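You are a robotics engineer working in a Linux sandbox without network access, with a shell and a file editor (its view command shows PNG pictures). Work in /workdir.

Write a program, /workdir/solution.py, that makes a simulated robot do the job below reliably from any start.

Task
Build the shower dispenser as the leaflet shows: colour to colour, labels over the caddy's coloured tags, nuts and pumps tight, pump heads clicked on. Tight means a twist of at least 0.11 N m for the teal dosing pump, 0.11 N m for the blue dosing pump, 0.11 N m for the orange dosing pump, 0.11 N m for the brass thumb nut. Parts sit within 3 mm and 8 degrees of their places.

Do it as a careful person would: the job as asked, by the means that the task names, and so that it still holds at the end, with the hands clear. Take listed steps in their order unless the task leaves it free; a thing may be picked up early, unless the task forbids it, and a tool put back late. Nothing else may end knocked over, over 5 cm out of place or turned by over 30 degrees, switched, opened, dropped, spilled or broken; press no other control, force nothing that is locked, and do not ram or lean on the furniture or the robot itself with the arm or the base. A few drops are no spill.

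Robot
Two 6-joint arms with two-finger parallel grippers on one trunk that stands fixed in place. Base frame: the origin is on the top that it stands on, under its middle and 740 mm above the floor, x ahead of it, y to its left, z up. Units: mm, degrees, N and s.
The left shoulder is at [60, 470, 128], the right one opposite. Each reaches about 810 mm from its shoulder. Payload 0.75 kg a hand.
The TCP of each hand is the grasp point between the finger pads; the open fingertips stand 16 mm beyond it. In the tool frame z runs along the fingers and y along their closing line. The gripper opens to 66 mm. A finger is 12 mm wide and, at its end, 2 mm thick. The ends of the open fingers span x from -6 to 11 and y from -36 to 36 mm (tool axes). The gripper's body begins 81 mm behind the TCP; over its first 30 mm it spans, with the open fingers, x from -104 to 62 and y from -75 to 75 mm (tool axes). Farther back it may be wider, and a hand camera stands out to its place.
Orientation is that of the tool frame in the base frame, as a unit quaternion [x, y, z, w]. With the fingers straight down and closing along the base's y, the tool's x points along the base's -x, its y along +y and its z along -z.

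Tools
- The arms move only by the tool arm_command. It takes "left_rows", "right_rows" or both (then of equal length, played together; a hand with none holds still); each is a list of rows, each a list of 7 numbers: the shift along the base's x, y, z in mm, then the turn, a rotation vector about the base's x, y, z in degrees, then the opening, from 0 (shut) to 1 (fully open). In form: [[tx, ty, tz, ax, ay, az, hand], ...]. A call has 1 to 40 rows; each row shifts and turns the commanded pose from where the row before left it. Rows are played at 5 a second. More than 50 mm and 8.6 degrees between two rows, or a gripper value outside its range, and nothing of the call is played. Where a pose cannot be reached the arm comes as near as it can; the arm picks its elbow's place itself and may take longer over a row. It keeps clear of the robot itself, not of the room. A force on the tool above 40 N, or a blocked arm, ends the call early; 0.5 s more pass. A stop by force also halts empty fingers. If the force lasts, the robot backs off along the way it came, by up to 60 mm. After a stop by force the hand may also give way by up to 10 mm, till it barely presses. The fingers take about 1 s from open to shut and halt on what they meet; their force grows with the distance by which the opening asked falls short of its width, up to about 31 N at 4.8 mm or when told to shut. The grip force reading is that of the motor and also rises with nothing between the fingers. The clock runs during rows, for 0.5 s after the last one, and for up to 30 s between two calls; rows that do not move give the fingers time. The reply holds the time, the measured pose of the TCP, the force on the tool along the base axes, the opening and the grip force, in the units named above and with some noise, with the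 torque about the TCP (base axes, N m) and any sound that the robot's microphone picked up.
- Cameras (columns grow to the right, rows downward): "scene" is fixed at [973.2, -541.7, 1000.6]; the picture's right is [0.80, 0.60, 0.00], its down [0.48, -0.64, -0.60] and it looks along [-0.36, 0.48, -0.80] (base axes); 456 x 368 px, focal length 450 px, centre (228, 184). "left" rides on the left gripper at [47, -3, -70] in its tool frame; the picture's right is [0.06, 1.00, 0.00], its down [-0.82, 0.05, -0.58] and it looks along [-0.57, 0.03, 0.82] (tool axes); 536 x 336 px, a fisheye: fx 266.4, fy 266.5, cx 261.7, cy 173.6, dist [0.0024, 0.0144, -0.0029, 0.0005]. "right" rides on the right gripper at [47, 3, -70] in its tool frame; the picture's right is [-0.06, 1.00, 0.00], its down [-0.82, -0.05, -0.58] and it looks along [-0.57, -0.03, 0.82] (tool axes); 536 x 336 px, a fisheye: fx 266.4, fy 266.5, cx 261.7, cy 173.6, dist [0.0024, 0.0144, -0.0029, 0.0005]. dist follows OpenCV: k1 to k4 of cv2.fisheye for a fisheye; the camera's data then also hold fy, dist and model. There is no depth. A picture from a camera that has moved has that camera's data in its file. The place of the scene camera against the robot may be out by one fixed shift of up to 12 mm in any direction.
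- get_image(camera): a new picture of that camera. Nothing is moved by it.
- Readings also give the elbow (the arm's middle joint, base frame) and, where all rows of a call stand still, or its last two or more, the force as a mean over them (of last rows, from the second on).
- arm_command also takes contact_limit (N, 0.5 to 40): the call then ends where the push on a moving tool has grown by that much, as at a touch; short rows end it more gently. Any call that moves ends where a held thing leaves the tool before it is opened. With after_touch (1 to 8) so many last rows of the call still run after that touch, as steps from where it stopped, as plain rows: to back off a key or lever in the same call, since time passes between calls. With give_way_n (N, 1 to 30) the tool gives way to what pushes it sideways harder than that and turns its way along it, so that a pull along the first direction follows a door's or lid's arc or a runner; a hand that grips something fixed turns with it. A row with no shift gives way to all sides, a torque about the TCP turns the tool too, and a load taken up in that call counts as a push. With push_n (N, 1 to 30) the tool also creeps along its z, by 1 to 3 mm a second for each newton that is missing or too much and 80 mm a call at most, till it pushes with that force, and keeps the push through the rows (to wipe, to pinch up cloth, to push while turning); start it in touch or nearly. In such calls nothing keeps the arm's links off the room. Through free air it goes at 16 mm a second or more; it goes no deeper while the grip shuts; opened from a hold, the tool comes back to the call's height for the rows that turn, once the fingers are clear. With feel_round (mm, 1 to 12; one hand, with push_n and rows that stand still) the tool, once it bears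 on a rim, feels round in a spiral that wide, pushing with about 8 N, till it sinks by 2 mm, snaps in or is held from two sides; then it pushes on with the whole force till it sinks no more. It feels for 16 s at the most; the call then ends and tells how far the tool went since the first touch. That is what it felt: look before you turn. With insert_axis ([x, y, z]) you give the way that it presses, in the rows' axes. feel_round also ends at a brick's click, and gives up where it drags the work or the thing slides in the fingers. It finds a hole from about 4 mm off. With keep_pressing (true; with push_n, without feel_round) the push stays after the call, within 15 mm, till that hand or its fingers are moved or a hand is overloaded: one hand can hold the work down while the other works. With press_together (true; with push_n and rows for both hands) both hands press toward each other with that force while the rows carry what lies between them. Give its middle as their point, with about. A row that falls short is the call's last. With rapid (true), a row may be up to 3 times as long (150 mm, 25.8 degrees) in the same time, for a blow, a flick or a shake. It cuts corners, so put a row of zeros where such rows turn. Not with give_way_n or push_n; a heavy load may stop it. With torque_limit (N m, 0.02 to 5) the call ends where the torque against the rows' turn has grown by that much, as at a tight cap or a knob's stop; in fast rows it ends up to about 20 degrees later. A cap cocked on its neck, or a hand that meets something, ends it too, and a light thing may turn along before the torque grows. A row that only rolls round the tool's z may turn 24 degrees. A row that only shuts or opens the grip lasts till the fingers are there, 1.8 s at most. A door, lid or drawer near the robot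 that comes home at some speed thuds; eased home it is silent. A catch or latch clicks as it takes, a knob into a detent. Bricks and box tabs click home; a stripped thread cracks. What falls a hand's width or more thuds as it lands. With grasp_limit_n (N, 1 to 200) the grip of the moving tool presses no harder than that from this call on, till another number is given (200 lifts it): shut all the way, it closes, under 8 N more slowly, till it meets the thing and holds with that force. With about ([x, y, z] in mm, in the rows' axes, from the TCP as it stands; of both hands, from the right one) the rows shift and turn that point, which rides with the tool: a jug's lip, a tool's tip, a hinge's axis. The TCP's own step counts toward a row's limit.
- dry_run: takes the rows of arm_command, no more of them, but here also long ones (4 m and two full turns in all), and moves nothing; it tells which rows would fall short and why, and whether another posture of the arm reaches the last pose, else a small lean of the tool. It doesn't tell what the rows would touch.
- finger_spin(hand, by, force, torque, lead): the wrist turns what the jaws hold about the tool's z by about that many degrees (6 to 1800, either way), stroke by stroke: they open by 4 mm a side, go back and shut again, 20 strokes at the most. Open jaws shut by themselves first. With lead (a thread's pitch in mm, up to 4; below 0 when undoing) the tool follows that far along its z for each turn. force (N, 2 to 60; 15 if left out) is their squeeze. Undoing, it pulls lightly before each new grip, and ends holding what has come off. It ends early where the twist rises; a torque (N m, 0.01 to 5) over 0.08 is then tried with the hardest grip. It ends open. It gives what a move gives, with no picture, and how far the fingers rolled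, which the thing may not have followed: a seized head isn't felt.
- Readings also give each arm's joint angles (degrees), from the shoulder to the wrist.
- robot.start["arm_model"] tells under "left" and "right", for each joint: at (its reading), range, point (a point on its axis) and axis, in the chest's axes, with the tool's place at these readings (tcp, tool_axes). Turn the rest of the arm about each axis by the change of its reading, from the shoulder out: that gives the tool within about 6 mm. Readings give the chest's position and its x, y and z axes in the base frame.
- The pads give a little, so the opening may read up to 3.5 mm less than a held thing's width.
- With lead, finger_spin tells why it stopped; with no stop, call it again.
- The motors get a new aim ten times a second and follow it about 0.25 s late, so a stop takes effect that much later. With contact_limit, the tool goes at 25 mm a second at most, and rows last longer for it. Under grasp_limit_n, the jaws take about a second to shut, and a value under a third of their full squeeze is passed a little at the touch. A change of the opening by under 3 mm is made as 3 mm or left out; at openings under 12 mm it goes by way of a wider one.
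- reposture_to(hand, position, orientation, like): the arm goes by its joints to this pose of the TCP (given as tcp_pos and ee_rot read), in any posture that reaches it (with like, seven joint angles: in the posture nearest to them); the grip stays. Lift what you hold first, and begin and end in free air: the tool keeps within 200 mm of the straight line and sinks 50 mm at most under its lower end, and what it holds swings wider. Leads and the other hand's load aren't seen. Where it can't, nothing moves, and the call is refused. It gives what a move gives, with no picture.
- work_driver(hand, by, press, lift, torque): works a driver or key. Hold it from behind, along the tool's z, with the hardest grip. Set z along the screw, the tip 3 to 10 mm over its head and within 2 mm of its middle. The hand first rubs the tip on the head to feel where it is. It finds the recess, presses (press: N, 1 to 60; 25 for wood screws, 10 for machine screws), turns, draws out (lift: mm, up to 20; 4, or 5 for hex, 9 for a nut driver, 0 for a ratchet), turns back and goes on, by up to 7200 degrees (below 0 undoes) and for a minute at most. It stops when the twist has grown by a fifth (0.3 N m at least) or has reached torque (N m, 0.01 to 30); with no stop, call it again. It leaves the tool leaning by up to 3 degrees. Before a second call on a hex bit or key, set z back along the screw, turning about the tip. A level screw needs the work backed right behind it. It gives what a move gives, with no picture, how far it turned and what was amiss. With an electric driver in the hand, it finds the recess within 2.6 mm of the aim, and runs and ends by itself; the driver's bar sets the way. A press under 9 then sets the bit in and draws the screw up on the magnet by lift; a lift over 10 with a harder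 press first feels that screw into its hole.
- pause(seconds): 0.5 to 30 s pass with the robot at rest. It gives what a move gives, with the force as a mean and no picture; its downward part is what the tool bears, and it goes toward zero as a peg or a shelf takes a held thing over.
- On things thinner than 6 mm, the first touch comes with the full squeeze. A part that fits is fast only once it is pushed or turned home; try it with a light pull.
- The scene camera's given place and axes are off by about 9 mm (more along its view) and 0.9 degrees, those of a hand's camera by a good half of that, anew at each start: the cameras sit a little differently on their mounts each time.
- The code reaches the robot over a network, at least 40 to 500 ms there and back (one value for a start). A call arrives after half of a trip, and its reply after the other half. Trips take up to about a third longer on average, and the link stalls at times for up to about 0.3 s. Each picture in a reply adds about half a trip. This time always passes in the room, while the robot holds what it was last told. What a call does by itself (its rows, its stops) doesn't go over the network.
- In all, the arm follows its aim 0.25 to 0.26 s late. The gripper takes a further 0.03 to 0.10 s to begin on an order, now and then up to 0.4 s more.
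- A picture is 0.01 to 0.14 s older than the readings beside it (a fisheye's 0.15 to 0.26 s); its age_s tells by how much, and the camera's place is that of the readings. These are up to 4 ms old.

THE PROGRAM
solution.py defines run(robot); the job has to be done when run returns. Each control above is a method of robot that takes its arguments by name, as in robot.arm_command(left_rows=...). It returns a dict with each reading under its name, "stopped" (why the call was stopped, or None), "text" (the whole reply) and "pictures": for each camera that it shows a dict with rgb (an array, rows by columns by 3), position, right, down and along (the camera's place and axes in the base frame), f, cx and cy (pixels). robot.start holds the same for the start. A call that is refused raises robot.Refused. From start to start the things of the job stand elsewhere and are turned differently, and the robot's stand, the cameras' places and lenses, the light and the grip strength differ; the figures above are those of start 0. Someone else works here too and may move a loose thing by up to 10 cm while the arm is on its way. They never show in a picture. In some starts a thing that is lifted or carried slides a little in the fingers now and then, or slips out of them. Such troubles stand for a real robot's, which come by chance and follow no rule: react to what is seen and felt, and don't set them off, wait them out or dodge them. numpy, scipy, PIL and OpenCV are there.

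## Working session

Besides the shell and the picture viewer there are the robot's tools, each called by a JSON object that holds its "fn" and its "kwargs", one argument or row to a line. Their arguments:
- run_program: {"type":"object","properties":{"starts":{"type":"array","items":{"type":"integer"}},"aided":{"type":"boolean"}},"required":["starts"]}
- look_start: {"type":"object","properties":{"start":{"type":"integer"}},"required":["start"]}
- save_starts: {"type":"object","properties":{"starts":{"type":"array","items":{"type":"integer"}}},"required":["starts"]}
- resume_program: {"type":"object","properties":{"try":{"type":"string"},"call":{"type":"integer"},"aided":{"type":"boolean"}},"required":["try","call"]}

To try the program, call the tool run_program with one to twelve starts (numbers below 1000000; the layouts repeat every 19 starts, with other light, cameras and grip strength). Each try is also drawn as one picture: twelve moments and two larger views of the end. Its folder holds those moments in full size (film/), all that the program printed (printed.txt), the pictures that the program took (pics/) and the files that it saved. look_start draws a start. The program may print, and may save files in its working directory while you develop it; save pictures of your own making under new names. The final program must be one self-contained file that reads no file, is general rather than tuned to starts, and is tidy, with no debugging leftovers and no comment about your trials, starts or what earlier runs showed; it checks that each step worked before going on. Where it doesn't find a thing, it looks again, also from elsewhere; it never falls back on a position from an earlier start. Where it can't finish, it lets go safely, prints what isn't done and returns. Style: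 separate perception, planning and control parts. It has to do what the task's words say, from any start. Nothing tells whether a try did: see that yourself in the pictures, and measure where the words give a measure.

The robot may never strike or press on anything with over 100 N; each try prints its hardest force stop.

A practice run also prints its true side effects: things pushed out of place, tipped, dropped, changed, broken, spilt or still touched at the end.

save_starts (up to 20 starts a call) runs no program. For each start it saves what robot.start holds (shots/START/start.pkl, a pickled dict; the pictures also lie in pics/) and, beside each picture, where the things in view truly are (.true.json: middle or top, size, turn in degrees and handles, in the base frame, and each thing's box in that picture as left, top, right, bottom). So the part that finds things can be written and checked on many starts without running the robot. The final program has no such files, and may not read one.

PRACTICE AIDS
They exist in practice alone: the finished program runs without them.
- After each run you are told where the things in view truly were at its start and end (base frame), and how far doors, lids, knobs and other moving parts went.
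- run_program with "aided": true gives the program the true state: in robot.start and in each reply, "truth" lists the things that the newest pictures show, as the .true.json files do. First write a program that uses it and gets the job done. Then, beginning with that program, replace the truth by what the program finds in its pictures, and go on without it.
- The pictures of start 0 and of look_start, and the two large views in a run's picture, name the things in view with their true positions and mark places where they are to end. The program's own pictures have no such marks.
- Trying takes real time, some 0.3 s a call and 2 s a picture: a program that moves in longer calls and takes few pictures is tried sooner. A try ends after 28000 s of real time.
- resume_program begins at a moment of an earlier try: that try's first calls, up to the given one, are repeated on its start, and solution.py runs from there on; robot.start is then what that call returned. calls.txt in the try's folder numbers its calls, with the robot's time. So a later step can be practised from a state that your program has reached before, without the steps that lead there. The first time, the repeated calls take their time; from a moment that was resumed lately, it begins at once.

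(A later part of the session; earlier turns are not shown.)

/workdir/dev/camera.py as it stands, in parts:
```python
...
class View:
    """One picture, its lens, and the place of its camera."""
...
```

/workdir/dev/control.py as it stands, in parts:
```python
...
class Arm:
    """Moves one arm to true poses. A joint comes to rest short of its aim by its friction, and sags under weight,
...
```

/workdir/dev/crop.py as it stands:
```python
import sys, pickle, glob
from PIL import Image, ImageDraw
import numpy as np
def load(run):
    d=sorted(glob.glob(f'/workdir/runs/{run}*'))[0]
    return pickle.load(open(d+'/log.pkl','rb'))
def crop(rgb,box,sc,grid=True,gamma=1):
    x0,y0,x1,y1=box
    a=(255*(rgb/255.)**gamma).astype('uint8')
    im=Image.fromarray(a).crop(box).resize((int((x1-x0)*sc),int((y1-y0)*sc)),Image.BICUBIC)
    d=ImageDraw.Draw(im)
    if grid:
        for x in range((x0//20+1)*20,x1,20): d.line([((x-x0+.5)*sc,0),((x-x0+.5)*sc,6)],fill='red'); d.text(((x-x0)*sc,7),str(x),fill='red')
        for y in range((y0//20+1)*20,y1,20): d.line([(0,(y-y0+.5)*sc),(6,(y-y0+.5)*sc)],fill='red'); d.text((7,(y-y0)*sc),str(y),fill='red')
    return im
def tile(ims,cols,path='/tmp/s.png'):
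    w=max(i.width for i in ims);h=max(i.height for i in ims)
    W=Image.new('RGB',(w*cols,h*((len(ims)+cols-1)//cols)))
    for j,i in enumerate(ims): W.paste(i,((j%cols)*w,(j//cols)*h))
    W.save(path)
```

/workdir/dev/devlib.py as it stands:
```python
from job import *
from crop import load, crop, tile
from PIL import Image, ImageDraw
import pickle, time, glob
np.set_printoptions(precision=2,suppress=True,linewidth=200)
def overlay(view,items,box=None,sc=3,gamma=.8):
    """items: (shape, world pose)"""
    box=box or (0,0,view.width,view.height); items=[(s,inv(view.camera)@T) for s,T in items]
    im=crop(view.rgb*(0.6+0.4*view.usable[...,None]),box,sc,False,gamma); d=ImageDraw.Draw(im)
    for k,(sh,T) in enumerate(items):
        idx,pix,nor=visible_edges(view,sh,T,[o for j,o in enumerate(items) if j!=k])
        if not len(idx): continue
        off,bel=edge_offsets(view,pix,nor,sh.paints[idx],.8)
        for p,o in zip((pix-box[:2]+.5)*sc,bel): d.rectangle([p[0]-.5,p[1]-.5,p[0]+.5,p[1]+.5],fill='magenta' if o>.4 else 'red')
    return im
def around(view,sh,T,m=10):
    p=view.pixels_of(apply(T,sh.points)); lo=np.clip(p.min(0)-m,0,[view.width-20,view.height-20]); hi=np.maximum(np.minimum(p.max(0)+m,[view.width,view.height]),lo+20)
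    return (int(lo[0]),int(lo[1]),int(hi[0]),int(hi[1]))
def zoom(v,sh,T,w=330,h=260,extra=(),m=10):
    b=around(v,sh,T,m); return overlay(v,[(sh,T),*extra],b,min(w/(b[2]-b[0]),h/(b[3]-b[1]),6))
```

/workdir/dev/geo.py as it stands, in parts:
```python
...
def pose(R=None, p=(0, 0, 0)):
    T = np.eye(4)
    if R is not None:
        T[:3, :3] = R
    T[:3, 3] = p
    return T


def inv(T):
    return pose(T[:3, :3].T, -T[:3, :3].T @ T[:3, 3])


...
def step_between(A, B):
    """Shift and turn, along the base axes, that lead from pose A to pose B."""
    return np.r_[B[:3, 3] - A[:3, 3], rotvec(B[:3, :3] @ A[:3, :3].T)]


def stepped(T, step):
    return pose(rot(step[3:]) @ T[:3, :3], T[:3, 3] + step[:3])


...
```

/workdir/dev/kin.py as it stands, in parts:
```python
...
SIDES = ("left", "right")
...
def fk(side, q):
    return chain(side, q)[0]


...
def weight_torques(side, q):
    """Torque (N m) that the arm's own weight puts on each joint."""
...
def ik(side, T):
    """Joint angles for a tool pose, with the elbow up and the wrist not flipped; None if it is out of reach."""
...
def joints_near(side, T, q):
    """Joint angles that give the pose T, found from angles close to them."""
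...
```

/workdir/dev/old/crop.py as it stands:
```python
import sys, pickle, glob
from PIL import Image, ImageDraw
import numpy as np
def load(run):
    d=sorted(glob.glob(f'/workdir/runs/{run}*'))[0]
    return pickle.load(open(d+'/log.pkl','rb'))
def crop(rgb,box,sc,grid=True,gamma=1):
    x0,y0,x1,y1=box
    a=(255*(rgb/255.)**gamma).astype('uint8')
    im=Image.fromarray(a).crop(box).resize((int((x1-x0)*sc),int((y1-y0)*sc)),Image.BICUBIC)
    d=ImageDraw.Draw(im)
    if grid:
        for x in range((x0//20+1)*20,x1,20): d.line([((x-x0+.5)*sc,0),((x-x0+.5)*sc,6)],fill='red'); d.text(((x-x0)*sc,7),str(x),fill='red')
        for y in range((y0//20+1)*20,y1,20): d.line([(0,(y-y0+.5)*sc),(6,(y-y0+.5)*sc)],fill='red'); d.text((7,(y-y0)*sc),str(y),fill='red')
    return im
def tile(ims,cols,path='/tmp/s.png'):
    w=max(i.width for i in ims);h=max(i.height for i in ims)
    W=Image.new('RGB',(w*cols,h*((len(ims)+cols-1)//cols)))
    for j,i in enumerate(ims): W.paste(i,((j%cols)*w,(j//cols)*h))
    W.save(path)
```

{"fn": "run_program", "kwargs": {
  "starts": [0,1,2,3,4,5,6,7,8,9,10,11],
  "aided": true
}}

```text
start 0: the program ran to its end; ended at 115 s after 46 calls; force stops 0; side effects: none; picture: runs/008_start0/film.png
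truly, at the start (base frame, mm): dispenser caddy middle [489.0, 51.0, 64.0], turned 79.0 degrees; teal pump bottle middle [588.0, -236.0, 65.0], turned 80.0 degrees; blue pump bottle middle [507.0, -221.0, 65.0], turned 80.0 degrees; orange pump bottle middle [427.0, -206.0, 65.0], turned 80.0 degrees; locking bar middle [497.0, -341.0, 19.0], turned 170.0 degrees; teal dosing pump middle [459.0, 558.0, 15.0], turned 58.0 degrees; teal pump head middle [508.0, 314.0, 13.0], turned 92.0 degrees; blue dosing pump middle [414.0, 271.0, 25.0], turned 87.0 degrees; blue pump head middle [464.0, 378.0, 13.0], turned -140.0 degrees; orange dosing pump middle [324.0, 250.0, 15.0], turned 55.0 degrees; orange pump head middle [513.0, 441.0, 13.0], turned -89.0 degrees; brass thumb nut middle [577.0, 342.0, 12.0], turned 92.0 degrees; brass thumb nut middle [574.0, 422.0, 12.0], turned 92.0 degrees; pump parts tray middle [501.0, 380.0, 49.0], turned 92.0 degrees; dispenser leaflet middle [180.0, 50.0, 133.0], turned 92.0 degrees; pump bottle tray middle [510.0, -273.0, 8.0], turned 80.0 degrees
truly, at the end (base frame, mm): dispenser caddy middle [489.0, 51.0, 64.0], turned 79.0 degrees; teal pump bottle middle [588.0, -236.0, 65.0], turned 80.0 degrees; blue pump bottle middle [507.0, -221.0, 65.0], turned 80.0 degrees; orange pump bottle middle [427.0, -206.0, 65.0], turned 80.0 degrees; locking bar middle [497.0, -341.0, 19.0], turned 170.0 degrees; teal dosing pump middle [459.0, 558.0, 15.0], turned 58.0 degrees; teal pump head middle [508.0, 314.0, 13.0], turned 92.0 degrees; blue dosing pump middle [414.0, 271.0, 25.0], turned 87.0 degrees; blue pump head middle [464.0, 378.0, 13.0], turned -140.0 degrees; orange dosing pump middle [324.0, 250.0, 15.0], turned 55.0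 degrees; orange pump head middle [513.0, 441.0, 13.0], turned -89.0 degrees; brass thumb nut middle [577.0, 342.0, 12.0], turned 92.0 degrees; brass thumb nut middle [574.0, 422.0, 12.0], turned 92.0 degrees; pump parts tray middle [501.0, 380.0, 49.0], turned 92.0 degrees; pump bottle tray middle [510.0, -273.0, 8.0], turned 80.0 degrees
20 0.502293344558444 0.48099121886251217 115.5

start 1: the program ran to its end; ended at 125 s after 46 calls; force stops 0; side effects: none; picture: runs/008_start1/film.png
truly, at the start (base frame, mm): dispenser caddy middle [488.0, 8.0, 64.0], turned 77.0 degrees; teal pump bottle middle [591.0, -323.0, 65.0], turned 73.0 degrees; blue pump bottle middle [513.0, -299.0, 65.0], turned 73.0 degrees; orange pump bottle middle [434.0, -275.0, 65.0], turned 73.0 degrees; locking bar middle [489.0, -418.0, 19.0], turned 163.0 degrees; teal dosing pump middle [311.0, 346.0, 15.0], turned 96.0 degrees; teal pump head middle [515.0, 254.0, 13.0], turned 90.0 degrees; blue dosing pump middle [339.0, 365.0, 15.0], turned -83.0 degrees; blue pump head middle [520.0, 336.0, 13.0], turned -31.0 degrees; orange dosing pump middle [352.0, 194.0, 15.0], turned -20.0 degrees; orange pump head middle [485.0, 421.0, 13.0], turned 150.0 degrees; brass thumb nut middle [585.0, 280.0, 12.0], turned 90.0 degrees; brass thumb nut middle [585.0, 360.0, 12.0], turned 90.0 degrees; dispenser leaflet middle [160.0, 3.0, 133.0], turned 91.0 degrees; pump parts tray middle [510.0, 320.0, 49.0], turned 90.0 degrees; pump bottle tray middle [509.0, -351.0, 8.0], turned 73.0 degrees
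truly, at the end (base frame, mm): dispenser caddy middle [488.0, 8.0, 64.0], turned 77.0 degrees; teal pump bottle middle [591.0, -323.0, 65.0], turned 73.0 degrees; blue pump bottle middle [513.0, -299.0, 65.0], turned 73.0 degrees; orange pump bottle middle [434.0, -275.0, 65.0], turned 73.0 degrees; locking bar middle [489.0, -418.0, 19.0], turned 163.0 degrees; teal dosing pump middle [311.0, 346.0, 15.0], turned 96.0 degrees; teal pump head middle [515.0, 254.0, 13.0], turned 90.0 degrees; blue dosing pump middle [339.0, 365.0, 15.0], turned -83.0 degrees; blue pump head middle [520.0, 336.0, 13.0], turned -31.0 degrees; orange dosing pump middle [352.0, 194.0, 15.0], turned -20.0 degrees; orange pump head middle [485.0, 421.0, 13.0], turned 150.0 degrees; brass thumb nut middle [585.0, 280.0, 12.0], turned 90.0 degrees; brass thumb nut middle [585.0, 360.0, 12.0], turned 90.0 degrees; pump parts tray middle [510.0, 320.0, 49.0], turned 90.0 degrees; pump bottle tray middle [509.0, -351.0, 8.0], turned 73.0 degrees
20 0.41044340625112136 0.4419386417820405 125.3

start 2: the program ran to its end; ended at 117 s after 46 calls; force stops 0; side effects: none; picture: runs/008_start2/film.png
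truly, at the start (base frame, mm): dispenser caddy middle [490.0, -34.0, 64.0], turned 84.0 degrees; teal pump bottle middle [591.0, -297.0, 65.0], turned 84.0 degrees; blue pump bottle middle [502.0, -294.0, 65.0], turned 101.0 degrees; orange pump bottle middle [428.0, -280.0, 65.0], turned 84.0 degrees; locking bar middle [509.0, -409.0, 19.0], turned 174.0 degrees; teal dosing pump middle [641.0, 376.0, 16.0], turned 66.0 degrees; teal pump head middle [505.0, 252.0, 13.0], turned 85.0 degrees; blue dosing pump middle [496.0, 158.0, 15.0], turned -89.0 degrees; blue pump head middle [510.0, 317.0, 13.0], turned 85.0 degrees; orange dosing pump middle [376.0, 305.0, 19.0], turned -168.0 degrees; orange pump head middle [480.0, 415.0, 13.0], turned 165.0 degrees; brass thumb nut middle [576.0, 272.0, 12.0], turned 85.0 degrees; brass thumb nut middle [583.0, 351.0, 12.0], turned 85.0 degrees; pump parts tray middle [505.0, 318.0, 49.0], turned 85.0 degrees; dispenser leaflet middle [218.0, 31.0, 133.0], turned 96.0 degrees; pump bottle tray middle [516.0, -340.0, 8.0], turned 84.0 degrees
truly, at the end (base frame, mm): dispenser caddy middle [490.0, -34.0, 64.0], turned 84.0 degrees; teal pump bottle middle [591.0, -297.0, 65.0], turned 84.0 degrees; blue pump bottle middle [502.0, -294.0, 65.0], turned 101.0 degrees; orange pump bottle middle [428.0, -280.0, 65.0], turned 84.0 degrees; locking bar middle [509.0, -409.0, 19.0], turned 174.0 degrees; teal dosing pump middle [641.0, 376.0, 16.0], turned 66.0 degrees; teal pump head middle [505.0, 252.0, 13.0], turned 85.0 degrees; blue dosing pump middle [496.0, 158.0, 15.0], turned -89.0 degrees; blue pump head middle [510.0, 317.0, 13.0], turned 85.0 degrees; orange dosing pump middle [376.0, 305.0, 19.0], turned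 -168.0 degrees; orange pump head middle [480.0, 415.0, 13.0], turned 165.0 degrees; brass thumb nut middle [576.0, 272.0, 12.0], turned 85.0 degrees; brass thumb nut middle [583.0, 351.0, 12.0], turned 85.0 degrees; pump parts tray middle [505.0, 318.0, 49.0], turned 85.0 degrees; pump bottle tray middle [516.0, -340.0, 8.0], turned 84.0 degrees
20 0.43269413370935456 0.38237576896490016 116.9

start 3: the program ran to its end; ended at 117 s after 46 calls; force stops 0; side effects: none; picture: runs/008_start3/film.png
truly, at the start (base frame, mm): dispenser caddy middle [480.0, -17.0, 64.0], turned 90.0 degrees; teal pump bottle middle [590.0, -295.0, 65.0], turned 93.0 degrees; blue pump bottle middle [508.0, -300.0, 65.0], turned 93.0 degrees; orange pump bottle middle [426.0, -305.0, 65.0], turned 93.0 degrees; locking bar middle [527.0, -419.0, 19.0], turned -177.0 degrees; teal dosing pump middle [398.0, 454.0, 15.0], turned -8.0 degrees; teal pump head middle [515.0, 254.0, 13.0], turned 90.0 degrees; blue dosing pump middle [344.0, 399.0, 15.0], turned 7.0 degrees; blue pump head middle [535.0, 308.0, 13.0], turned -40.0 degrees; orange dosing pump middle [351.0, 336.0, 15.0], turned -35.0 degrees; orange pump head middle [517.0, 379.0, 13.0], turned 126.0 degrees; brass thumb nut middle [585.0, 280.0, 12.0], turned 90.0 degrees; brass thumb nut middle [585.0, 360.0, 12.0], turned 90.0 degrees; pump parts tray middle [510.0, 320.0, 49.0], turned 90.0 degrees; dispenser leaflet middle [181.0, 31.0, 133.0], turned 84.0 degrees; pump bottle tray middle [523.0, -349.0, 8.0], turned 93.0 degrees
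truly, at the end (base frame, mm): dispenser caddy middle [480.0, -17.0, 64.0], turned 90.0 degrees; teal pump bottle middle [590.0, -295.0, 65.0], turned 93.0 degrees; blue pump bottle middle [508.0, -300.0, 65.0], turned 93.0 degrees; orange pump bottle middle [426.0, -305.0, 65.0], turned 93.0 degrees; locking bar middle [527.0, -419.0, 19.0], turned -177.0 degrees; teal dosing pump middle [398.0, 454.0, 15.0], turned -8.0 degrees; teal pump head middle [515.0, 254.0, 13.0], turned 90.0 degrees; blue dosing pump middle [344.0, 399.0, 15.0], turned 7.0 degrees; blue pump head middle [535.0, 308.0, 13.0], turned -40.0 degrees; orange dosing pump middle [351.0, 336.0, 15.0], turned -35.0 degrees; orange pump head middle [517.0, 379.0, 13.0], turned 126.0 degrees; brass thumb nut middle [585.0, 280.0, 12.0], turned 90.0 degrees; brass thumb nut middle [585.0, 360.0, 12.0], turned 90.0 degrees; pump parts tray middle [510.0, 320.0, 49.0], turned 90.0 degrees; pump bottle tray middle [523.0, -349.0, 8.0], turned 93.0 degrees
20 0.3742733764689802 0.43891829196834903 117.0

start 4: the program ran to its end; ended at 118 s after 46 calls; force stops 0; side effects: none; picture: runs/008_start4/film.png
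truly, at the start (base frame, mm): dispenser caddy middle [485.0, 0.0, 64.0], turned 90.0 degrees; teal pump bottle middle [580.0, -270.0, 65.0], turned 90.0 degrees; blue pump bottle middle [498.0, -301.0, 65.0], turned 169.0 degrees; orange pump bottle middle [416.0, -270.0, 65.0], turned 90.0 degrees; locking bar middle [510.0, -390.0, 19.0], turned 180.0 degrees; teal dosing pump middle [692.0, 209.0, 13.0], turned 57.0 degrees; teal pump head middle [515.0, 254.0, 13.0], turned 90.0 degrees; blue dosing pump middle [641.0, 310.0, 19.0], turned 133.0 degrees; blue pump head middle [463.0, 353.0, 13.0], turned -12.0 degrees; orange dosing pump middle [553.0, 196.0, 15.0], turned -134.0 degrees; orange pump head middle [515.0, 386.0, 13.0], turned 90.0 degrees; brass thumb nut middle [585.0, 280.0, 12.0], turned 90.0 degrees; brass thumb nut middle [585.0, 360.0, 12.0], turned 90.0 degrees; dispenser leaflet middle [180.0, 0.0, 133.0], turned 90.0 degrees; pump parts tray middle [510.0, 320.0, 49.0], turned 90.0 degrees; pump bottle tray middle [510.0, -320.0, 8.0], turned 90.0 degrees
truly, at the end (base frame, mm): dispenser caddy middle [485.0, 0.0, 64.0], turned 90.0 degrees; teal pump bottle middle [580.0, -270.0, 65.0], turned 90.0 degrees; blue pump bottle middle [498.0, -301.0, 65.0], turned 169.0 degrees; orange pump bottle middle [416.0, -270.0, 65.0], turned 90.0 degrees; locking bar middle [510.0, -390.0, 19.0], turned 180.0 degrees; teal dosing pump middle [692.0, 209.0, 13.0], turned 57.0 degrees; teal pump head middle [515.0, 254.0, 13.0], turned 90.0 degrees; blue dosing pump middle [641.0, 310.0, 19.0], turned 133.0 degrees; blue pump head middle [463.0, 353.0, 13.0], turned -12.0 degrees; orange dosing pump middle [553.0, 196.0, 15.0], turned -134.0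 degrees; orange pump head middle [515.0, 386.0, 13.0], turned 90.0 degrees; brass thumb nut middle [585.0, 280.0, 12.0], turned 90.0 degrees; brass thumb nut middle [585.0, 360.0, 12.0], turned 90.0 degrees; pump parts tray middle [510.0, 320.0, 49.0], turned 90.0 degrees; pump bottle tray middle [510.0, -320.0, 8.0], turned 90.0 degrees
20 0.4215868525595029 0.4311530303937772 117.7

start 5: the program ran to its end; ended at 116 s after 46 calls; force stops 0; side effects: none; picture: runs/008_start5/film.png
truly, at the start (base frame, mm): dispenser caddy middle [489.0, -8.0, 64.0], turned 99.0 degrees; teal pump bottle middle [600.0, -311.0, 65.0], turned 93.0 degrees; blue pump bottle middle [503.0, -314.0, 65.0], turned -174.0 degrees; orange pump bottle middle [437.0, -319.0, 65.0], turned 93.0 degrees; locking bar middle [537.0, -434.0, 19.0], turned -177.0 degrees; teal dosing pump middle [560.0, 438.0, 19.0], turned 79.0 degrees; teal pump head middle [484.0, 258.0, 13.0], turned 75.0 degrees; blue dosing pump middle [370.0, 410.0, 19.0], turned -162.0 degrees; blue pump head middle [455.0, 337.0, 13.0], turned -48.0 degrees; orange dosing pump middle [584.0, 215.0, 20.0], turned 151.0 degrees; orange pump head middle [498.0, 418.0, 13.0], turned 166.0 degrees; brass thumb nut middle [558.0, 264.0, 12.0], turned 75.0 degrees; brass thumb nut middle [579.0, 342.0, 12.0], turned 75.0 degrees; dispenser leaflet middle [204.0, 15.0, 133.0], turned 89.0 degrees; pump parts tray middle [496.0, 323.0, 49.0], turned 75.0 degrees; pump bottle tray middle [533.0, -364.0, 8.0], turned 93.0 degrees
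truly, at the end (base frame, mm): dispenser caddy middle [489.0, -8.0, 64.0], turned 99.0 degrees; teal pump bottle middle [600.0, -311.0, 65.0], turned 93.0 degrees; blue pump bottle middle [503.0, -314.0, 65.0], turned -174.0 degrees; orange pump bottle middle [437.0, -319.0, 65.0], turned 93.0 degrees; locking bar middle [537.0, -434.0, 19.0], turned -177.0 degrees; teal dosing pump middle [560.0, 438.0, 19.0], turned 79.0 degrees; teal pump head middle [484.0, 258.0, 13.0], turned 75.0 degrees; blue dosing pump middle [370.0, 410.0, 19.0], turned -162.0 degrees; blue pump head middle [455.0, 337.0, 13.0], turned -48.0 degrees; orange dosing pump middle [584.0, 215.0, 20.0], turned 151.0 degrees; orange pump head middle [498.0, 418.0, 13.0], turned 166.0 degrees; brass thumb nut middle [558.0, 264.0, 12.0], turned 75.0 degrees; brass thumb nut middle [579.0, 342.0, 12.0], turned 75.0 degrees; pump parts tray middle [496.0, 323.0, 49.0], turned 75.0 degrees; pump bottle tray middle [533.0, -364.0, 8.0], turned 93.0 degrees
truly, parts that move: teal welcome box left inner wall turns from 90 (shut) to 0 (open) degrees: -0 at the start, -0 to -0 on the way, -0 at the end
20 0.4385889007178857 0.3565198776261338 116.4

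start 6: the program ran to its end; ended at 92 s after 30 calls; force stops 0; side effects: none; picture: runs/008_start6/film.png
truly, at the start (base frame, mm): dispenser caddy middle [462.0, -5.0, 64.0], turned 104.0 degrees; teal pump bottle middle [565.0, -292.0, 65.0], turned 107.0 degrees; blue pump bottle middle [499.0, -313.0, 65.0], turned 25.0 degrees; orange pump bottle middle [408.0, -339.0, 65.0], turned 107.0 degrees; locking bar middle [533.0, -427.0, 19.0], turned -163.0 degrees; teal dosing pump middle [332.0, 174.0, 15.0], turned 108.0 degrees; teal pump head middle [515.0, 254.0, 13.0], turned 90.0 degrees; blue dosing pump middle [499.0, 475.0, 15.0], turned -174.0 degrees; blue pump head middle [501.0, 314.0, 13.0], turned 143.0 degrees; orange dosing pump middle [459.0, 143.0, 15.0], turned 1.0 degrees; orange pump head middle [536.0, 411.0, 13.0], turned 90.0 degrees; brass thumb nut middle [585.0, 280.0, 12.0], turned 90.0 degrees; brass thumb nut middle [585.0, 360.0, 12.0], turned 90.0 degrees; dispenser leaflet middle [171.0, -22.0, 133.0], turned 87.0 degrees; pump parts tray middle [510.0, 320.0, 49.0], turned 90.0 degrees
truly, at the end (base frame, mm): dispenser caddy middle [462.0, -5.0, 64.0], turned 104.0 degrees; teal pump bottle middle [565.0, -292.0, 65.0], turned 107.0 degrees; blue pump bottle middle [499.0, -313.0, 65.0], turned 25.0 degrees; orange pump bottle middle [408.0, -339.0, 65.0], turned 107.0 degrees; locking bar middle [533.0, -427.0, 19.0], turned -163.0 degrees; teal dosing pump middle [332.0, 174.0, 15.0], turned 108.0 degrees; teal pump head middle [515.0, 254.0, 13.0], turned 90.0 degrees; blue dosing pump middle [499.0, 475.0, 15.0], turned -174.0 degrees; blue pump head middle [501.0, 314.0, 13.0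], turned 143.0 degrees; orange dosing pump middle [459.0, 143.0, 15.0], turned 1.0 degrees; orange pump head middle [536.0, 411.0, 13.0], turned 90.0 degrees; brass thumb nut middle [585.0, 280.0, 12.0], turned 90.0 degrees; brass thumb nut middle [585.0, 360.0, 12.0], turned 90.0 degrees; pump parts tray middle [510.0, 320.0, 49.0], turned 90.0 degrees; pump bottle tray middle [513.0, -360.0, 8.0], turned 107.0 degrees
13 0.2313343912939355 0.4321654134574279 92.2

start 7: the program ran to its end; ended at 121 s after 46 calls; force stops 0; side effects: none; picture: runs/008_start7/film.png
truly, at the start (base frame, mm): dispenser caddy middle [461.0, -1.0, 64.0], turned 107.0 degrees; teal pump bottle middle [611.0, -281.0, 65.0], turned 84.0 degrees; blue pump bottle middle [555.0, -337.0, 65.0], turned -94.0 degrees; orange pump bottle middle [448.0, -265.0, 65.0], turned 84.0 degrees; locking bar middle [529.0, -394.0, 19.0], turned 174.0 degrees; teal dosing pump middle [412.0, 458.0, 19.0], turned -171.0 degrees; teal pump head middle [520.0, 256.0, 13.0], turned 83.0 degrees; blue dosing pump middle [400.0, 201.0, 15.0], turned 165.0 degrees; blue pump head middle [489.0, 346.0, 13.0], turned -82.0 degrees; orange dosing pump middle [593.0, 415.0, 19.0], turned 146.0 degrees; orange pump head middle [534.0, 388.0, 13.0], turned 85.0 degrees; brass thumb nut middle [593.0, 274.0, 12.0], turned 83.0 degrees; brass thumb nut middle [602.0, 353.0, 12.0], turned 83.0 degrees; dispenser leaflet middle [209.0, 46.0, 133.0], turned 94.0 degrees; pump parts tray middle [523.0, 322.0, 49.0], turned 83.0 degrees; pump bottle tray middle [536.0, -324.0, 8.0], turned 84.0 degrees
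truly, at the end (base frame, mm): dispenser caddy middle [461.0, -1.0, 64.0], turned 107.0 degrees; teal pump bottle middle [611.0, -281.0, 65.0], turned 84.0 degrees; blue pump bottle middle [555.0, -337.0, 65.0], turned -94.0 degrees; orange pump bottle middle [448.0, -265.0, 65.0], turned 84.0 degrees; locking bar middle [529.0, -394.0, 19.0], turned 174.0 degrees; teal dosing pump middle [412.0, 458.0, 19.0], turned -171.0 degrees; teal pump head middle [520.0, 256.0, 13.0], turned 83.0 degrees; blue dosing pump middle [400.0, 201.0, 15.0], turned 165.0 degrees; blue pump head middle [489.0, 346.0, 13.0], turned -82.0 degrees; orange dosing pump middle [593.0, 415.0, 19.0], turned 146.0 degrees; orange pump head middle [534.0, 388.0, 13.0], turned 85.0 degrees; brass thumb nut middle [593.0, 274.0, 12.0], turned 83.0 degrees; brass thumb nut middle [602.0, 353.0, 12.0], turned 83.0 degrees; pump parts tray middle [523.0, 322.0, 49.0], turned 83.0 degrees; pump bottle tray middle [536.0, -324.0, 8.0], turned 84.0 degrees
20 0.4397827311727311 0.4335212696306227 121.0

start 8: the program ran to its end; ended at 123 s after 46 calls; force stops 0; side effects: none; picture: runs/008_start8/film.png
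truly, at the start (base frame, mm): dispenser caddy middle [449.0, -5.0, 64.0], turned 77.0 degrees; teal pump bottle middle [612.0, -295.0, 65.0], turned 82.0 degrees; blue pump bottle middle [531.0, -284.0, 65.0], turned 82.0 degrees; orange pump bottle middle [450.0, -272.0, 65.0], turned 82.0 degrees; locking bar middle [526.0, -404.0, 19.0], turned 172.0 degrees; teal dosing pump middle [684.0, 80.0, 15.0], turned 77.0 degrees; teal pump head middle [530.0, 260.0, 13.0], turned 92.0 degrees; blue dosing pump middle [653.0, 395.0, 19.0], turned -25.0 degrees; blue pump head middle [474.0, 358.0, 13.0], turned -18.0 degrees; orange dosing pump middle [538.0, 449.0, 15.0], turned 44.0 degrees; orange pump head middle [525.0, 392.0, 13.0], turned 92.0 degrees; brass thumb nut middle [598.0, 288.0, 12.0], turned 92.0 degrees; brass thumb nut middle [596.0, 368.0, 12.0], turned 92.0 degrees; dispenser leaflet middle [191.0, -53.0, 133.0], turned 97.0 degrees; pump parts tray middle [522.0, 326.0, 49.0], turned 92.0 degrees
truly, at the end (base frame, mm): dispenser caddy middle [449.0, -5.0, 64.0], turned 77.0 degrees; teal pump bottle middle [612.0, -295.0, 65.0], turned 82.0 degrees; blue pump bottle middle [531.0, -284.0, 65.0], turned 82.0 degrees; orange pump bottle middle [450.0, -272.0, 65.0], turned 82.0 degrees; locking bar middle [526.0, -404.0, 19.0], turned 172.0 degrees; teal dosing pump middle [684.0, 80.0, 15.0], turned 77.0 degrees; teal pump head middle [530.0, 260.0, 13.0], turned 92.0 degrees; blue dosing pump middle [653.0, 395.0, 19.0], turned -25.0 degrees; blue pump head middle [474.0, 358.0, 13.0], turned -18.0 degrees; orange dosing pump middle [538.0, 449.0, 15.0], turned 44.0 degrees; orange pump head middle [525.0, 392.0, 13.0], turned 92.0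 degrees; brass thumb nut middle [598.0, 288.0, 12.0], turned 92.0 degrees; brass thumb nut middle [596.0, 368.0, 12.0], turned 92.0 degrees; pump parts tray middle [522.0, 326.0, 49.0], turned 92.0 degrees; pump bottle tray middle [536.0, -335.0, 8.0], turned 82.0 degrees
20 0.5011998698209139 0.4426431428890186 123.2

start 9: the program ran to its end; ended at 119 s after 46 calls; force stops 0; side effects: none; picture: runs/008_start9/film.png
truly, at the start (base frame, mm): dispenser caddy middle [472.0, 27.0, 64.0], turned 66.0 degrees; teal pump bottle middle [598.0, -250.0, 65.0], turned 97.0 degrees; blue pump bottle middle [506.0, -293.0, 65.0], turned 5.0 degrees; orange pump bottle middle [435.0, -269.0, 65.0], turned 97.0 degrees; locking bar middle [543.0, -377.0, 19.0], turned -173.0 degrees; teal dosing pump middle [616.0, 328.0, 19.0], turned 175.0 degrees; teal pump head middle [527.0, 295.0, 13.0], turned 93.0 degrees; blue dosing pump middle [631.0, 483.0, 15.0], turned -110.0 degrees; blue pump head middle [532.0, 389.0, 13.0], turned -15.0 degrees; orange dosing pump middle [677.0, 398.0, 15.0], turned 169.0 degrees; orange pump head middle [488.0, 448.0, 13.0], turned 41.0 degrees; brass thumb nut middle [596.0, 324.0, 12.0], turned 93.0 degrees; brass thumb nut middle [592.0, 404.0, 12.0], turned 93.0 degrees; dispenser leaflet middle [183.0, 100.0, 133.0], turned 96.0 degrees; pump parts tray middle [519.0, 361.0, 49.0], turned 93.0 degrees; pump bottle tray middle [535.0, -308.0, 8.0], turned 97.0 degrees
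truly, at the end (base frame, mm): dispenser caddy middle [472.0, 27.0, 64.0], turned 66.0 degrees; teal pump bottle middle [598.0, -250.0, 65.0], turned 97.0 degrees; blue pump bottle middle [506.0, -293.0, 65.0], turned 5.0 degrees; orange pump bottle middle [435.0, -269.0, 65.0], turned 97.0 degrees; locking bar middle [543.0, -377.0, 19.0], turned -173.0 degrees; teal dosing pump middle [616.0, 328.0, 19.0], turned 175.0 degrees; teal pump head middle [527.0, 295.0, 13.0], turned 93.0 degrees; blue dosing pump middle [631.0, 483.0, 15.0], turned -110.0 degrees; blue pump head middle [532.0, 389.0, 13.0], turned -15.0 degrees; orange dosing pump middle [677.0, 398.0, 15.0], turned 169.0 degrees; orange pump head middle [488.0, 448.0, 13.0], turned 41.0 degrees; brass thumb nut middle [596.0, 324.0, 12.0], turned 93.0 degrees; brass thumb nut middle [592.0, 404.0, 12.0], turned 93.0 degrees; pump parts tray middle [519.0, 361.0, 49.0], turned 93.0 degrees; pump bottle tray middle [535.0, -308.0, 8.0], turned 97.0 degrees
20 0.47660535678074484 0.40324752051546725 119.4

start 10: the program ran to its end; ended at 118 s after 46 calls; force stops 0; side effects: none; picture: runs/008_start10/film.png
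truly, at the start (base frame, mm): dispenser caddy middle [491.0, -3.0, 64.0], turned 92.0 degrees; teal pump bottle middle [585.0, -282.0, 65.0], turned 80.0 degrees; blue pump bottle middle [502.0, -325.0, 65.0], turned 173.0 degrees; orange pump bottle middle [423.0, -254.0, 65.0], turned 80.0 degrees; locking bar middle [495.0, -388.0, 19.0], turned 170.0 degrees; teal dosing pump middle [355.0, 325.0, 15.0], turned 22.0 degrees; teal pump head middle [505.0, 259.0, 13.0], turned 92.0 degrees; blue dosing pump middle [404.0, 170.0, 15.0], turned -90.0 degrees; blue pump head middle [502.0, 324.0, 13.0], turned 92.0 degrees; orange dosing pump middle [303.0, 175.0, 15.0], turned 149.0 degrees; orange pump head middle [467.0, 396.0, 13.0], turned 102.0 degrees; brass thumb nut middle [574.0, 287.0, 12.0], turned 92.0 degrees; brass thumb nut middle [571.0, 367.0, 12.0], turned 92.0 degrees; dispenser leaflet middle [179.0, -7.0, 133.0], turned 92.0 degrees; pump parts tray middle [497.0, 324.0, 49.0], turned 92.0 degrees; pump bottle tray middle [507.0, -319.0, 8.0], turned 80.0 degrees
truly, at the end (base frame, mm): dispenser caddy middle [491.0, -3.0, 64.0], turned 92.0 degrees; teal pump bottle middle [585.0, -282.0, 65.0], turned 80.0 degrees; blue pump bottle middle [502.0, -325.0, 65.0], turned 173.0 degrees; orange pump bottle middle [423.0, -254.0, 65.0], turned 80.0 degrees; locking bar middle [495.0, -388.0, 19.0], turned 170.0 degrees; teal dosing pump middle [355.0, 325.0, 15.0], turned 22.0 degrees; teal pump head middle [505.0, 259.0, 13.0], turned 92.0 degrees; blue dosing pump middle [404.0, 170.0, 15.0], turned -90.0 degrees; blue pump head middle [502.0, 324.0, 13.0], turned 92.0 degrees; orange dosing pump middle [303.0, 175.0, 15.0], turned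 149.0 degrees; orange pump head middle [467.0, 396.0, 13.0], turned 102.0 degrees; brass thumb nut middle [574.0, 287.0, 12.0], turned 92.0 degrees; brass thumb nut middle [571.0, 367.0, 12.0], turned 92.0 degrees; pump parts tray middle [497.0, 324.0, 49.0], turned 92.0 degrees; pump bottle tray middle [507.0, -319.0, 8.0], turned 80.0 degrees
20 0.3736012589665936 0.438200985616643 118.0

start 11: the program ran to its end; ended at 133 s after 46 calls; force stops 0; side effects: none; picture: runs/008_start11/film.png
truly, at the start (base frame, mm): dispenser caddy middle [462.0, -5.0, 64.0], turned 78.0 degrees; teal pump bottle middle [576.0, -303.0, 65.0], turned 90.0 degrees; blue pump bottle middle [494.0, -303.0, 65.0], turned 90.0 degrees; orange pump bottle middle [412.0, -303.0, 65.0], turned 90.0 degrees; locking bar middle [505.0, -423.0, 19.0], turned 180.0 degrees; teal dosing pump middle [403.0, 255.0, 19.0], turned -22.0 degrees; teal pump head middle [515.0, 254.0, 13.0], turned 90.0 degrees; blue dosing pump middle [653.0, 148.0, 15.0], turned 145.0 degrees; blue pump head middle [478.0, 314.0, 13.0], turned -173.0 degrees; orange dosing pump middle [587.0, 417.0, 19.0], turned 52.0 degrees; orange pump head middle [508.0, 402.0, 13.0], turned 39.0 degrees; brass thumb nut middle [585.0, 280.0, 12.0], turned 90.0 degrees; brass thumb nut middle [585.0, 360.0, 12.0], turned 90.0 degrees; dispenser leaflet middle [182.0, 7.0, 133.0], turned 94.0 degrees; pump parts tray middle [510.0, 320.0, 49.0], turned 90.0 degrees; pump bottle tray middle [505.0, -353.0, 8.0], turned 90.0 degrees
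truly, at the end (base frame, mm): dispenser caddy middle [462.0, -5.0, 64.0], turned 78.0 degrees; teal pump bottle middle [576.0, -303.0, 65.0], turned 90.0 degrees; blue pump bottle middle [494.0, -303.0, 65.0], turned 90.0 degrees; orange pump bottle middle [412.0, -303.0, 65.0], turned 90.0 degrees; locking bar middle [505.0, -423.0, 19.0], turned 180.0 degrees; teal dosing pump middle [403.0, 255.0, 19.0], turned -22.0 degrees; teal pump head middle [515.0, 254.0, 13.0], turned 90.0 degrees; blue dosing pump middle [653.0, 148.0, 15.0], turned 145.0 degrees; blue pump head middle [478.0, 314.0, 13.0], turned -173.0 degrees; orange dosing pump middle [587.0, 417.0, 19.0], turned 52.0 degrees; orange pump head middle [508.0, 402.0, 13.0], turned 39.0 degrees; brass thumb nut middle [585.0, 280.0, 12.0], turned 90.0 degrees; brass thumb nut middle [585.0, 360.0, 12.0], turned 90.0 degrees; pump parts tray middle [510.0, 320.0, 49.0], turned 90.0 degrees; pump bottle tray middle [505.0, -353.0, 8.0], turned 90.0 degrees
20 0.4562332959184867 0.40145859631352765 133.2
```

```bash
cd /workdir/dev && ls -la --time-style=full-iso ../runs/008_start*/calls.pkl | awk '{print $7,$9}' | head -12; cat > ta1.py <<'E'
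from devlib import *
rows=[]
for d in sorted(glob.glob('/workdir/runs/008_start*')):
    F=pickle.load(open(d+'/follows.pkl','rb')); out={}
    for side in SIDES:
        R=[];last={}
        for (s,q0,s0,P,q1,pace,r) in F[2:]:
            if s!=side: continue
            sg=np.sign(P[-1]-P[-4]); rev=np.sign(s0)!=sg
            big=np.abs(P[-1]-P[-5])>1
            R.append((np.where(big&rev,(q1-P[-1])*sg,np.nan),np.where(big&~rev,(q1-P[-1])*sg,np.nan)))
        R=np.array(R); print(d[-7:],side[0],'rev',np.nanmean(R[:,0],0),'sd',np.nanstd(R[:,0],0),'same sd',np.nanstd(R[:,1],0))
E
python ta1.py 2>/dev/null | head -14
```

```text
13:06:26.553139419 ../runs/008_start0/calls.pkl
13:06:33.481139712 ../runs/008_start1/calls.pkl
13:07:00.209140839 ../runs/008_start10/calls.pkl
13:07:11.433141312 ../runs/008_start11/calls.pkl
13:05:57.565138197 ../runs/008_start2/calls.pkl
13:06:01.345138356 ../runs/008_start3/calls.pkl
13:05:58.271134631 ../runs/008_start4/calls.pkl
13:06:25.289139366 ../runs/008_start5/calls.pkl
13:06:25.325139368 ../runs/008_start6/calls.pkl
13:07:02.141140921 ../runs/008_start7/calls.pkl
13:06:07.725138625 ../runs/008_start8/calls.pkl
13:06:31.165139614 ../runs/008_start9/calls.pkl
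_start0 l rev [-0.14  0.09 -0.3   0.19 -0.25 -0.02] sd [0.18 0.34 0.43 0.26 0.55 0.16] same sd [0.07 0.38 0.69 0.   0.49 0.39]
_start0 r rev [-0.1   0.45  0.33 -0.02 -0.24 -0.32] sd [0.22 0.04 0.76 0.97 0.31 0.54] same sd [0.03 0.35 0.6  0.   0.46 0.77]
_start1 l rev [-0.21  0.33  0.17  0.19 -0.3  -0.36] sd [0.12 0.19 0.58 0.47 0.36 0.41] same sd [0.02 0.51 0.72 0.09 0.43 0.3 ]
_start1 r rev [-0.1   0.5   0.5   0.11 -0.01  0.12] sd [0.13 0.11 0.39 0.29 0.44 0.38] same sd [0.   0.36 0.65 0.26 0.28 0.05]
start10 l rev [ 0.14  0.39  0.4   0.3  -0.19 -0.15] sd [0.17 0.43 0.64 0.14 0.57 0.21] same sd [0.02 0.26 0.48 0.   0.47 0.3 ]
start10 r rev [0.12 0.16 0.08 0.24 0.14 0.17] sd [0.12 0.22 0.59 0.28 0.51 0.22] same sd [0.   0.44 0.46 0.51 0.19 0.33]
start11 l rev [ 0.09  0.18  0.    0.42 -0.2  -0.25] sd [0.16 0.29 0.66 0.24 0.34 0.29] same sd [0.12 0.38 0.69 0.2  0.72 0.22]
start11 r rev [ 0.2   0.73  0.71  0.25  0.41 -0.18] sd [0.28 0.44 0.38 0.4  0.15 0.32] same sd [0.   0.36 0.71 0.46 0.64 0.11]
_start2 l rev [ 0.13  0.32  0.35  0.08 -0.11 -0.19] sd [0.16 0.47 0.7  0.42 0.53 0.47] same sd [0.   0.41 0.86 0.   0.67 0.4 ]
_start2 r rev [-0.06  0.4   0.28  0.25 -0.4   0.18] sd [0.21 0.33 0.54 0.38 0.52 0.27] same sd [0.39 0.51 0.63 0.   0.48 0.72]
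_start3 l rev [-0.1   0.13 -0.22  0.55 -0.32 -0.34] sd [0.24 0.24 1.03 0.33 0.57 0.22] same sd [0.   0.65 0.64 0.   0.33 0.52]
_start3 r rev [ 0.11  0.21  0.06  0.6  -0.34  0.17] sd [0.2  0.33 0.49 0.31 0.14 0.23] same sd [0.21 0.4  0.74 0.   0.31 0.58]
_start4 l rev [-0.08  0.16  0.29  0.28 -0.03 -0.1 ] sd [0.13 0.21 0.48 0.29 0.42 0.38] same sd [0.17 0.26 0.28 0.   0.3  0.15]
_start4 r rev [ 0.01  0.22  0.37  0.14  0.21 -0.19] sd [0.18 0.29 0.48 0.46 0.33 0.34] same sd [0.   0.25 0.16 0.47 0.24 0.42]
```

```bash
cd /workdir/dev && cat > ta2.py <<'E'
from devlib import *
from scipy.optimize import least_squares
def data(d,side):
    C=pickle.load(open(d+'/calls.pkl','rb')); r=C[0][2]
    def rd(r):
        T=pose(Rotation.from_quat(r[f"{side}_ee_rot"]).as_matrix(), r[f"{side}_tcp_pos"]); return T,joints_near(side,T,np.delete(r[f"{side}_joint angles"],2))
    T,q=rd(r); out=[]; hist=[ik(side,T)]
    for name,kw,r in C[1:]:
        if side+'_rows' in kw:
            for row in kw[side+'_rows']: T=stepped(T,np.array(row[:6])); hist.append(ik(side,T))
            if not np.any(kw[side+'_rows'][-1][:6]): out.append((T,rd(r)[1],np.array(hist)))
    return out
def direction(h,f):
    x=h[0].copy()
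    for c in h: x=np.clip(x,c-f,c+f)
    return (h[-1]-x)/f
if __name__=='__main__':
  ALL=[]
  for d in sorted(glob.glob('/workdir/runs/008_start*')):
    for side in SIDES:
        D=data(d,side)
        def res(x):
            return np.concatenate([ (q-ik(side,stepped(T,x[:6]))-x[12:18]*weight_torques(side,q)+x[6:12]*direction(h,Arm.FRICTION)) for T,q,h in D]+[x[:3]/100,x[3:6]/10,(x[12:18]-Arm.SAG)*.05])
        s=least_squares(res,np.r_[np.zeros(6),Arm.FRICTION,Arm.SAG]); r=s.fun[:6*len(D)].reshape(-1,6)
        print(d[-2:],side[0],'off',s.x[:6].round(1),'f',s.x[6:12],'sag',s.x[13:17],'res',r.std(0)); ALL.append(s.x)
  print(np.mean(ALL,0),np.std(ALL,0))
E
python ta2.py | tail -16
```

```text
t2 r off [ 3.9  1.1 -7.7 -0.8  0.7  0.6] f [ 0.25  0.49  0.79 -0.37 -0.28 -0.18] sag [-0.11  0.01  5.51  3.4 ] res [0.3  0.54 0.76 0.7  0.7  0.59]
t3 l off [ 3.2 -4.2  8.7 -0.3 -0.5  0.3] f [ 0.12  0.7   1.32 -0.09  0.77  0.29] sag [-0.02  0.64  3.08 -1.88] res [0.59 0.66 0.84 1.09 1.17 0.9 ]
t3 r off [ 5.1  1.7 -4.5 -0.5  0.3  0.7] f [ 0.19  0.52  0.79 -0.36 -0.31 -0.16] sag [-0.1   0.13  4.78  3.43] res [0.29 0.52 0.7  0.88 0.77 0.67]
t4 l off [-1.   0.2  4.9  0.1  0.6  0.7] f [0.22 0.77 0.59 0.1  0.26 0.23] sag [ 0.14  0.08  0.4  -1.44] res [0.5  0.74 1.28 1.18 1.34 0.81]
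t4 r off [ 0.4 -0.4  7.2  0.1  0.2 -0.5] f [ 0.28  0.33  0.88  0.55  0.12 -0.13] sag [ 0.03  0.24  4.98 -0.21] res [0.53 0.51 0.92 1.02 1.19 1.07]
t5 l off [-5.7  3.8  1.9  0.1  0.7  0.8] f [ 0.38  0.63 -0.09  0.07 -0.55  0.09] sag [ 0.26 -0.37  0.21  2.28] res [0.47 0.75 1.43 1.14 1.37 0.68]
t5 r off [ 9.5  3.8  3.7 -0.2 -0.5  0.7] f [ 0.25  0.2   0.96 -0.05 -0.32  0.11] sag [-0.18  0.66  4.03  0.67] res [0.37 0.64 0.89 0.68 1.04 0.68]
t6 l off [-1.9  2.  -2.8  0.2  1.7  0.1] f [0.14 0.5  0.59 0.54 0.1  0.28] sag [ 0.02 -0.04 -5.5  -1.15] res [0.48 0.76 1.13 0.7  1.18 0.54]
t6 r off [-0.3 -0.9 22.1  1.2 -1.7 -0.2] f [ 0.24  0.46  0.01  0.21 -0.6  -0.35] sag [ 0.26  0.43  4.37 -0.63] res [0.49 0.66 1.29 0.53 1.36 0.53]
t7 l off [-5.4  3.1  1.   0.3  0.8  0.7] f [ 0.33  0.84  0.    0.13 -0.29  0.26] sag [ 0.23 -0.26  0.31  0.45] res [0.44 0.62 1.37 1.09 1.28 0.77]
t7 r off [ 6.8  3.  -2.9 -0.4 -0.1  0.8] f [ 0.18  0.33  0.75  0.25 -0.28 -0.14] sag [-0.12  0.19  3.    3.72] res [0.34 0.47 0.61 0.77 0.64 0.69]
t8 l off [-5.9  2.6  3.   0.3  0.5  0.3] f [ 0.4   0.92  0.07  0.24 -0.35  0.23] sag [ 0.28 -0.24 -0.46  0.5 ] res [0.41 0.53 1.24 1.   1.18 0.63]
t8 r off [-6.  -5.4  7.1 -0.3  0.9 -0.7] f [ 0.48  0.47  0.32  0.48  0.26 -0.21] sag [ 0.25 -0.25  3.58 -1.15] res [0.26 0.39 0.76 1.19 1.02 1.05]
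t9 l off [-1.1 -0.   4.5  0.1  0.2  0.3] f [0.3  0.74 0.51 0.12 0.3  0.3 ] sag [ 0.15  0.14  0.78 -0.48] res [0.34 0.53 0.85 0.9  0.93 0.58]
t9 r off [-2.8 -3.1  8.5 -0.1  0.6 -0.6] f [0.41 0.35 0.76 0.39 0.41 0.41] sag [ 0.11  0.06  6.11 -1.91] res [0.4  0.58 1.1  1.2  1.31 1.02]
[-1.48  0.05  3.36 -0.02  0.47  0.21  0.31  0.56  0.45  0.19 -0.07  0.13 -0.    0.12 -0.01  2.18  0.39 11.11] [4.4  3.21 5.8  0.41 0.66 0.54 0.11 0.18 0.4  0.28 0.4  0.21 0.   0.14 0.29 2.66 1.92 7.15]
```

```bash
cd /workdir/dev && cat > ta3.py <<'E'
from ta2 import *
d='/workdir/runs/008_start4'; side='left'
for T,q,h in data(d,side): print(q.round(0),'err',step_between(T,fk(side,q)).round(1),'dq',q-ik(side,T),direction(h,Arm.FRICTION).round(0),len(h))
C=pickle.load(open(d+'/calls.pkl','rb'))
print(C[5][2]['text'][:900]); print(np.array(C[5][1]['left_rows']).round(1)[-6:])
print([ (c[2].get('time'),len(c[1].get('left_rows',[]))) for c in C[:20]])
E
python ta3.py
```

```text
[  0. -24.  98.  -0.  88.   0.] err [ 2.  -1.4  3.2 -1.   0.1 -0.1] dq [-0.53  0.6  -1.12  1.14  0.63 -0.37] [-1. -1.  1. -1. -1. -1.] 15
[48. 18. 77. -0. 65.  1.] err [-0.5  4.9 -3.5 -0.   0.9  0.1] dq [-0.64 -0.39  1.12  0.89 -0.18 -0.59] [ 1.  1. -1.  1. -1.  1.] 30
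[ 60.  28.  61. -27.  78. -56.] err [ 1.2  3.7 -3.   0.7  2.3  0.4] dq [-0.88  0.77 -1.46  2.    1.93 -1.53] [ 1.  1. -1. -1.  1. -1.] 45
[35. 22. 73. 29. 68. 50.] err [-2.  -0.8 -0.3  0.4 -0.5  0.2] dq [ 0.47 -0.41  0.53 -0.75 -0.59  0.48] [-1.  1.  1.  1. -0.  1.] 71
[ 51.   6. 101.  -5.  27. 157.] err [1.3 2.1 1.8 1.3 0.3 1.2] dq [ 0.32  0.1  -1.06 -3.21  2.2   3.46] [ 1.  1.  1. -1. -1.  1.] 88
[  50.   37.   46.   -9.   77. -136.] err [-2.3 -1.9 -1.9  1.5  1.7  0.1] dq [ 0.23  2.31 -4.26  0.37  4.2  -0.36] [-1.  1. -1.  1.  1. -1.] 133
[  21.   31.   51.    3.   75. -107.] err [  2.1  -3.7 -15.1   0.7   3.3  -0.9] dq [-0.03  3.48 -3.78  0.83  3.67 -0.69] [-1. -1.  1.  1. -1.  1.] 145
[ 33.  11.  75.   0.  94. -34.] err [ 4.1  1.  -4.9 -0.5  1.7  0.1] dq [-1.08  1.35 -0.93  1.34  0.73 -0.89] [ 1. -1.  1. -1.  1.  1.] 158
[ 13.  -3.  92.  -1.  85. 137.] err [ 2.2 -2.6 -1.   1.6  1.4 -0.3] dq [ 1.02  1.68 -1.84 -1.28  1.92  0.66] [-1. -1.  1. -0. -1.  1.] 188
[  26.   -4.   96.  -13.   70. -138.] err [ 2.7  0.7 -2.6  1.   2.6  1.3] dq [-0.2   2.2  -2.59  0.18  3.28  0.35] [ 1. -1.  1. -1. -1. -1.] 231
[ 4. 15. 73. -0. 82.  0.] err [-1.4 -2.9 -1.8 -0.6  0.4 -0.6] dq [ 0.03  0.01  0.26  0.77  0.1  -0.59] [-1.  1. -1.  1.  1.  1.] 257
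[15. 28. 49. 11. 98. 59.] err [ 1.4  3.6 -2.   0.6  0.   0.6] dq [-0.22  0.06  0.21 -0.57 -0.16  0.24] [ 1.  1. -1.  1.  1.  1.] 268
[  0. -24.  98.  -0.  88.  -0.] err [ 3.  -2.1  2.5 -1.1  0.1 -0.4] dq [-0.55  0.76 -1.1   1.36  0.47 -0.62] [-1. -1.  1. -1. -1. -1.] 279
takenTraceback (most recent call last):
  File "/workdir/dev/ta3.py", line 5, in <module>
    print(C[5][2]['text'][:900]); print(np.array(C[5][1]['left_rows']).round(1)[-6:])
                                                 ~~~~~~~^^^^^^^^^^^^^
KeyError: 'left_rows'
```

```bash
cd /workdir/dev && cat > ta3.py <<'E'
from ta2 import *
d='/workdir/runs/008_start4'; side='left'
C=pickle.load(open(d+'/calls.pkl','rb'))
t=0
for k,c in enumerate(C[:30]):
    if 'left_rows' in c[1]:
        T=pose(Rotation.from_quat(c[2]["left_ee_rot"]).as_matrix(), c[2]["left_tcp_pos"]); n=C[k+1][2].get('pictures',{}).get('left')
        if k==1: M=inv(pose(Rotation.from_quat(C[0][2]["left_ee_rot"]).as_matrix(), C[0][2]["left_tcp_pos"]))@View(C[0][2]['pictures']['left']).given
        print(len(c[1]['left_rows']),round(c[2]['time']-t,1), step_between(T,View(n).given@inv(M)).round(1) if n else '', c[2]['text'][:0])
    t=c[2].get('time',t)
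print(C[14][2]['text'][:700]); print(np.array(C[14][1]['left_rows']).round(1)[-6:])
E
python ta3.py
```

```text
14 3.5  
15 4.5 [-0.1  0.1 -0.1  0.1  0.  -0.1] 
15 3.9 [-0.1  0.1 -0.2  0.2  0.   0. ] 
26 6.1 [-0.2  0.5 -0.  -0.  -0.  -0.1] 
17 4.3 [ 0.1  0.2 -0.1  0.1 -0.1  0. ] 
40 9.0  
5 1.8 [-0.   0.3 -0.   0.2 -0.   0. ] 
12 3.3 [-0.3  0.3 -0.2  0.2 -0.  -0. ] 
13 3.7 [-0.5  0.7 -0.2  0.2  0.2 -0.1] 
30 6.9 [-0.  -0.   0.   0.1 -0.2 -0. ] 
40 8.9  
3 1.2 [-0.   0.2  0.   0.2 -0.  -0.1] 
26 6.1 [-0.3 -0.   0.2  0.1 -0.  -0. ] 
11 3.2 [-0.2  0.1 -0.2  0.  -0.  -0.1] 
11 3.1  
takenTraceback (most recent call last):
  File "/workdir/dev/ta3.py", line 11, in <module>
    print(C[14][2]['text'][:700]); print(np.array(C[14][1]['left_rows']).round(1)[-6:])
                                                  ~~~~~~~~^^^^^^^^^^^^^
KeyError: 'left_rows'
```

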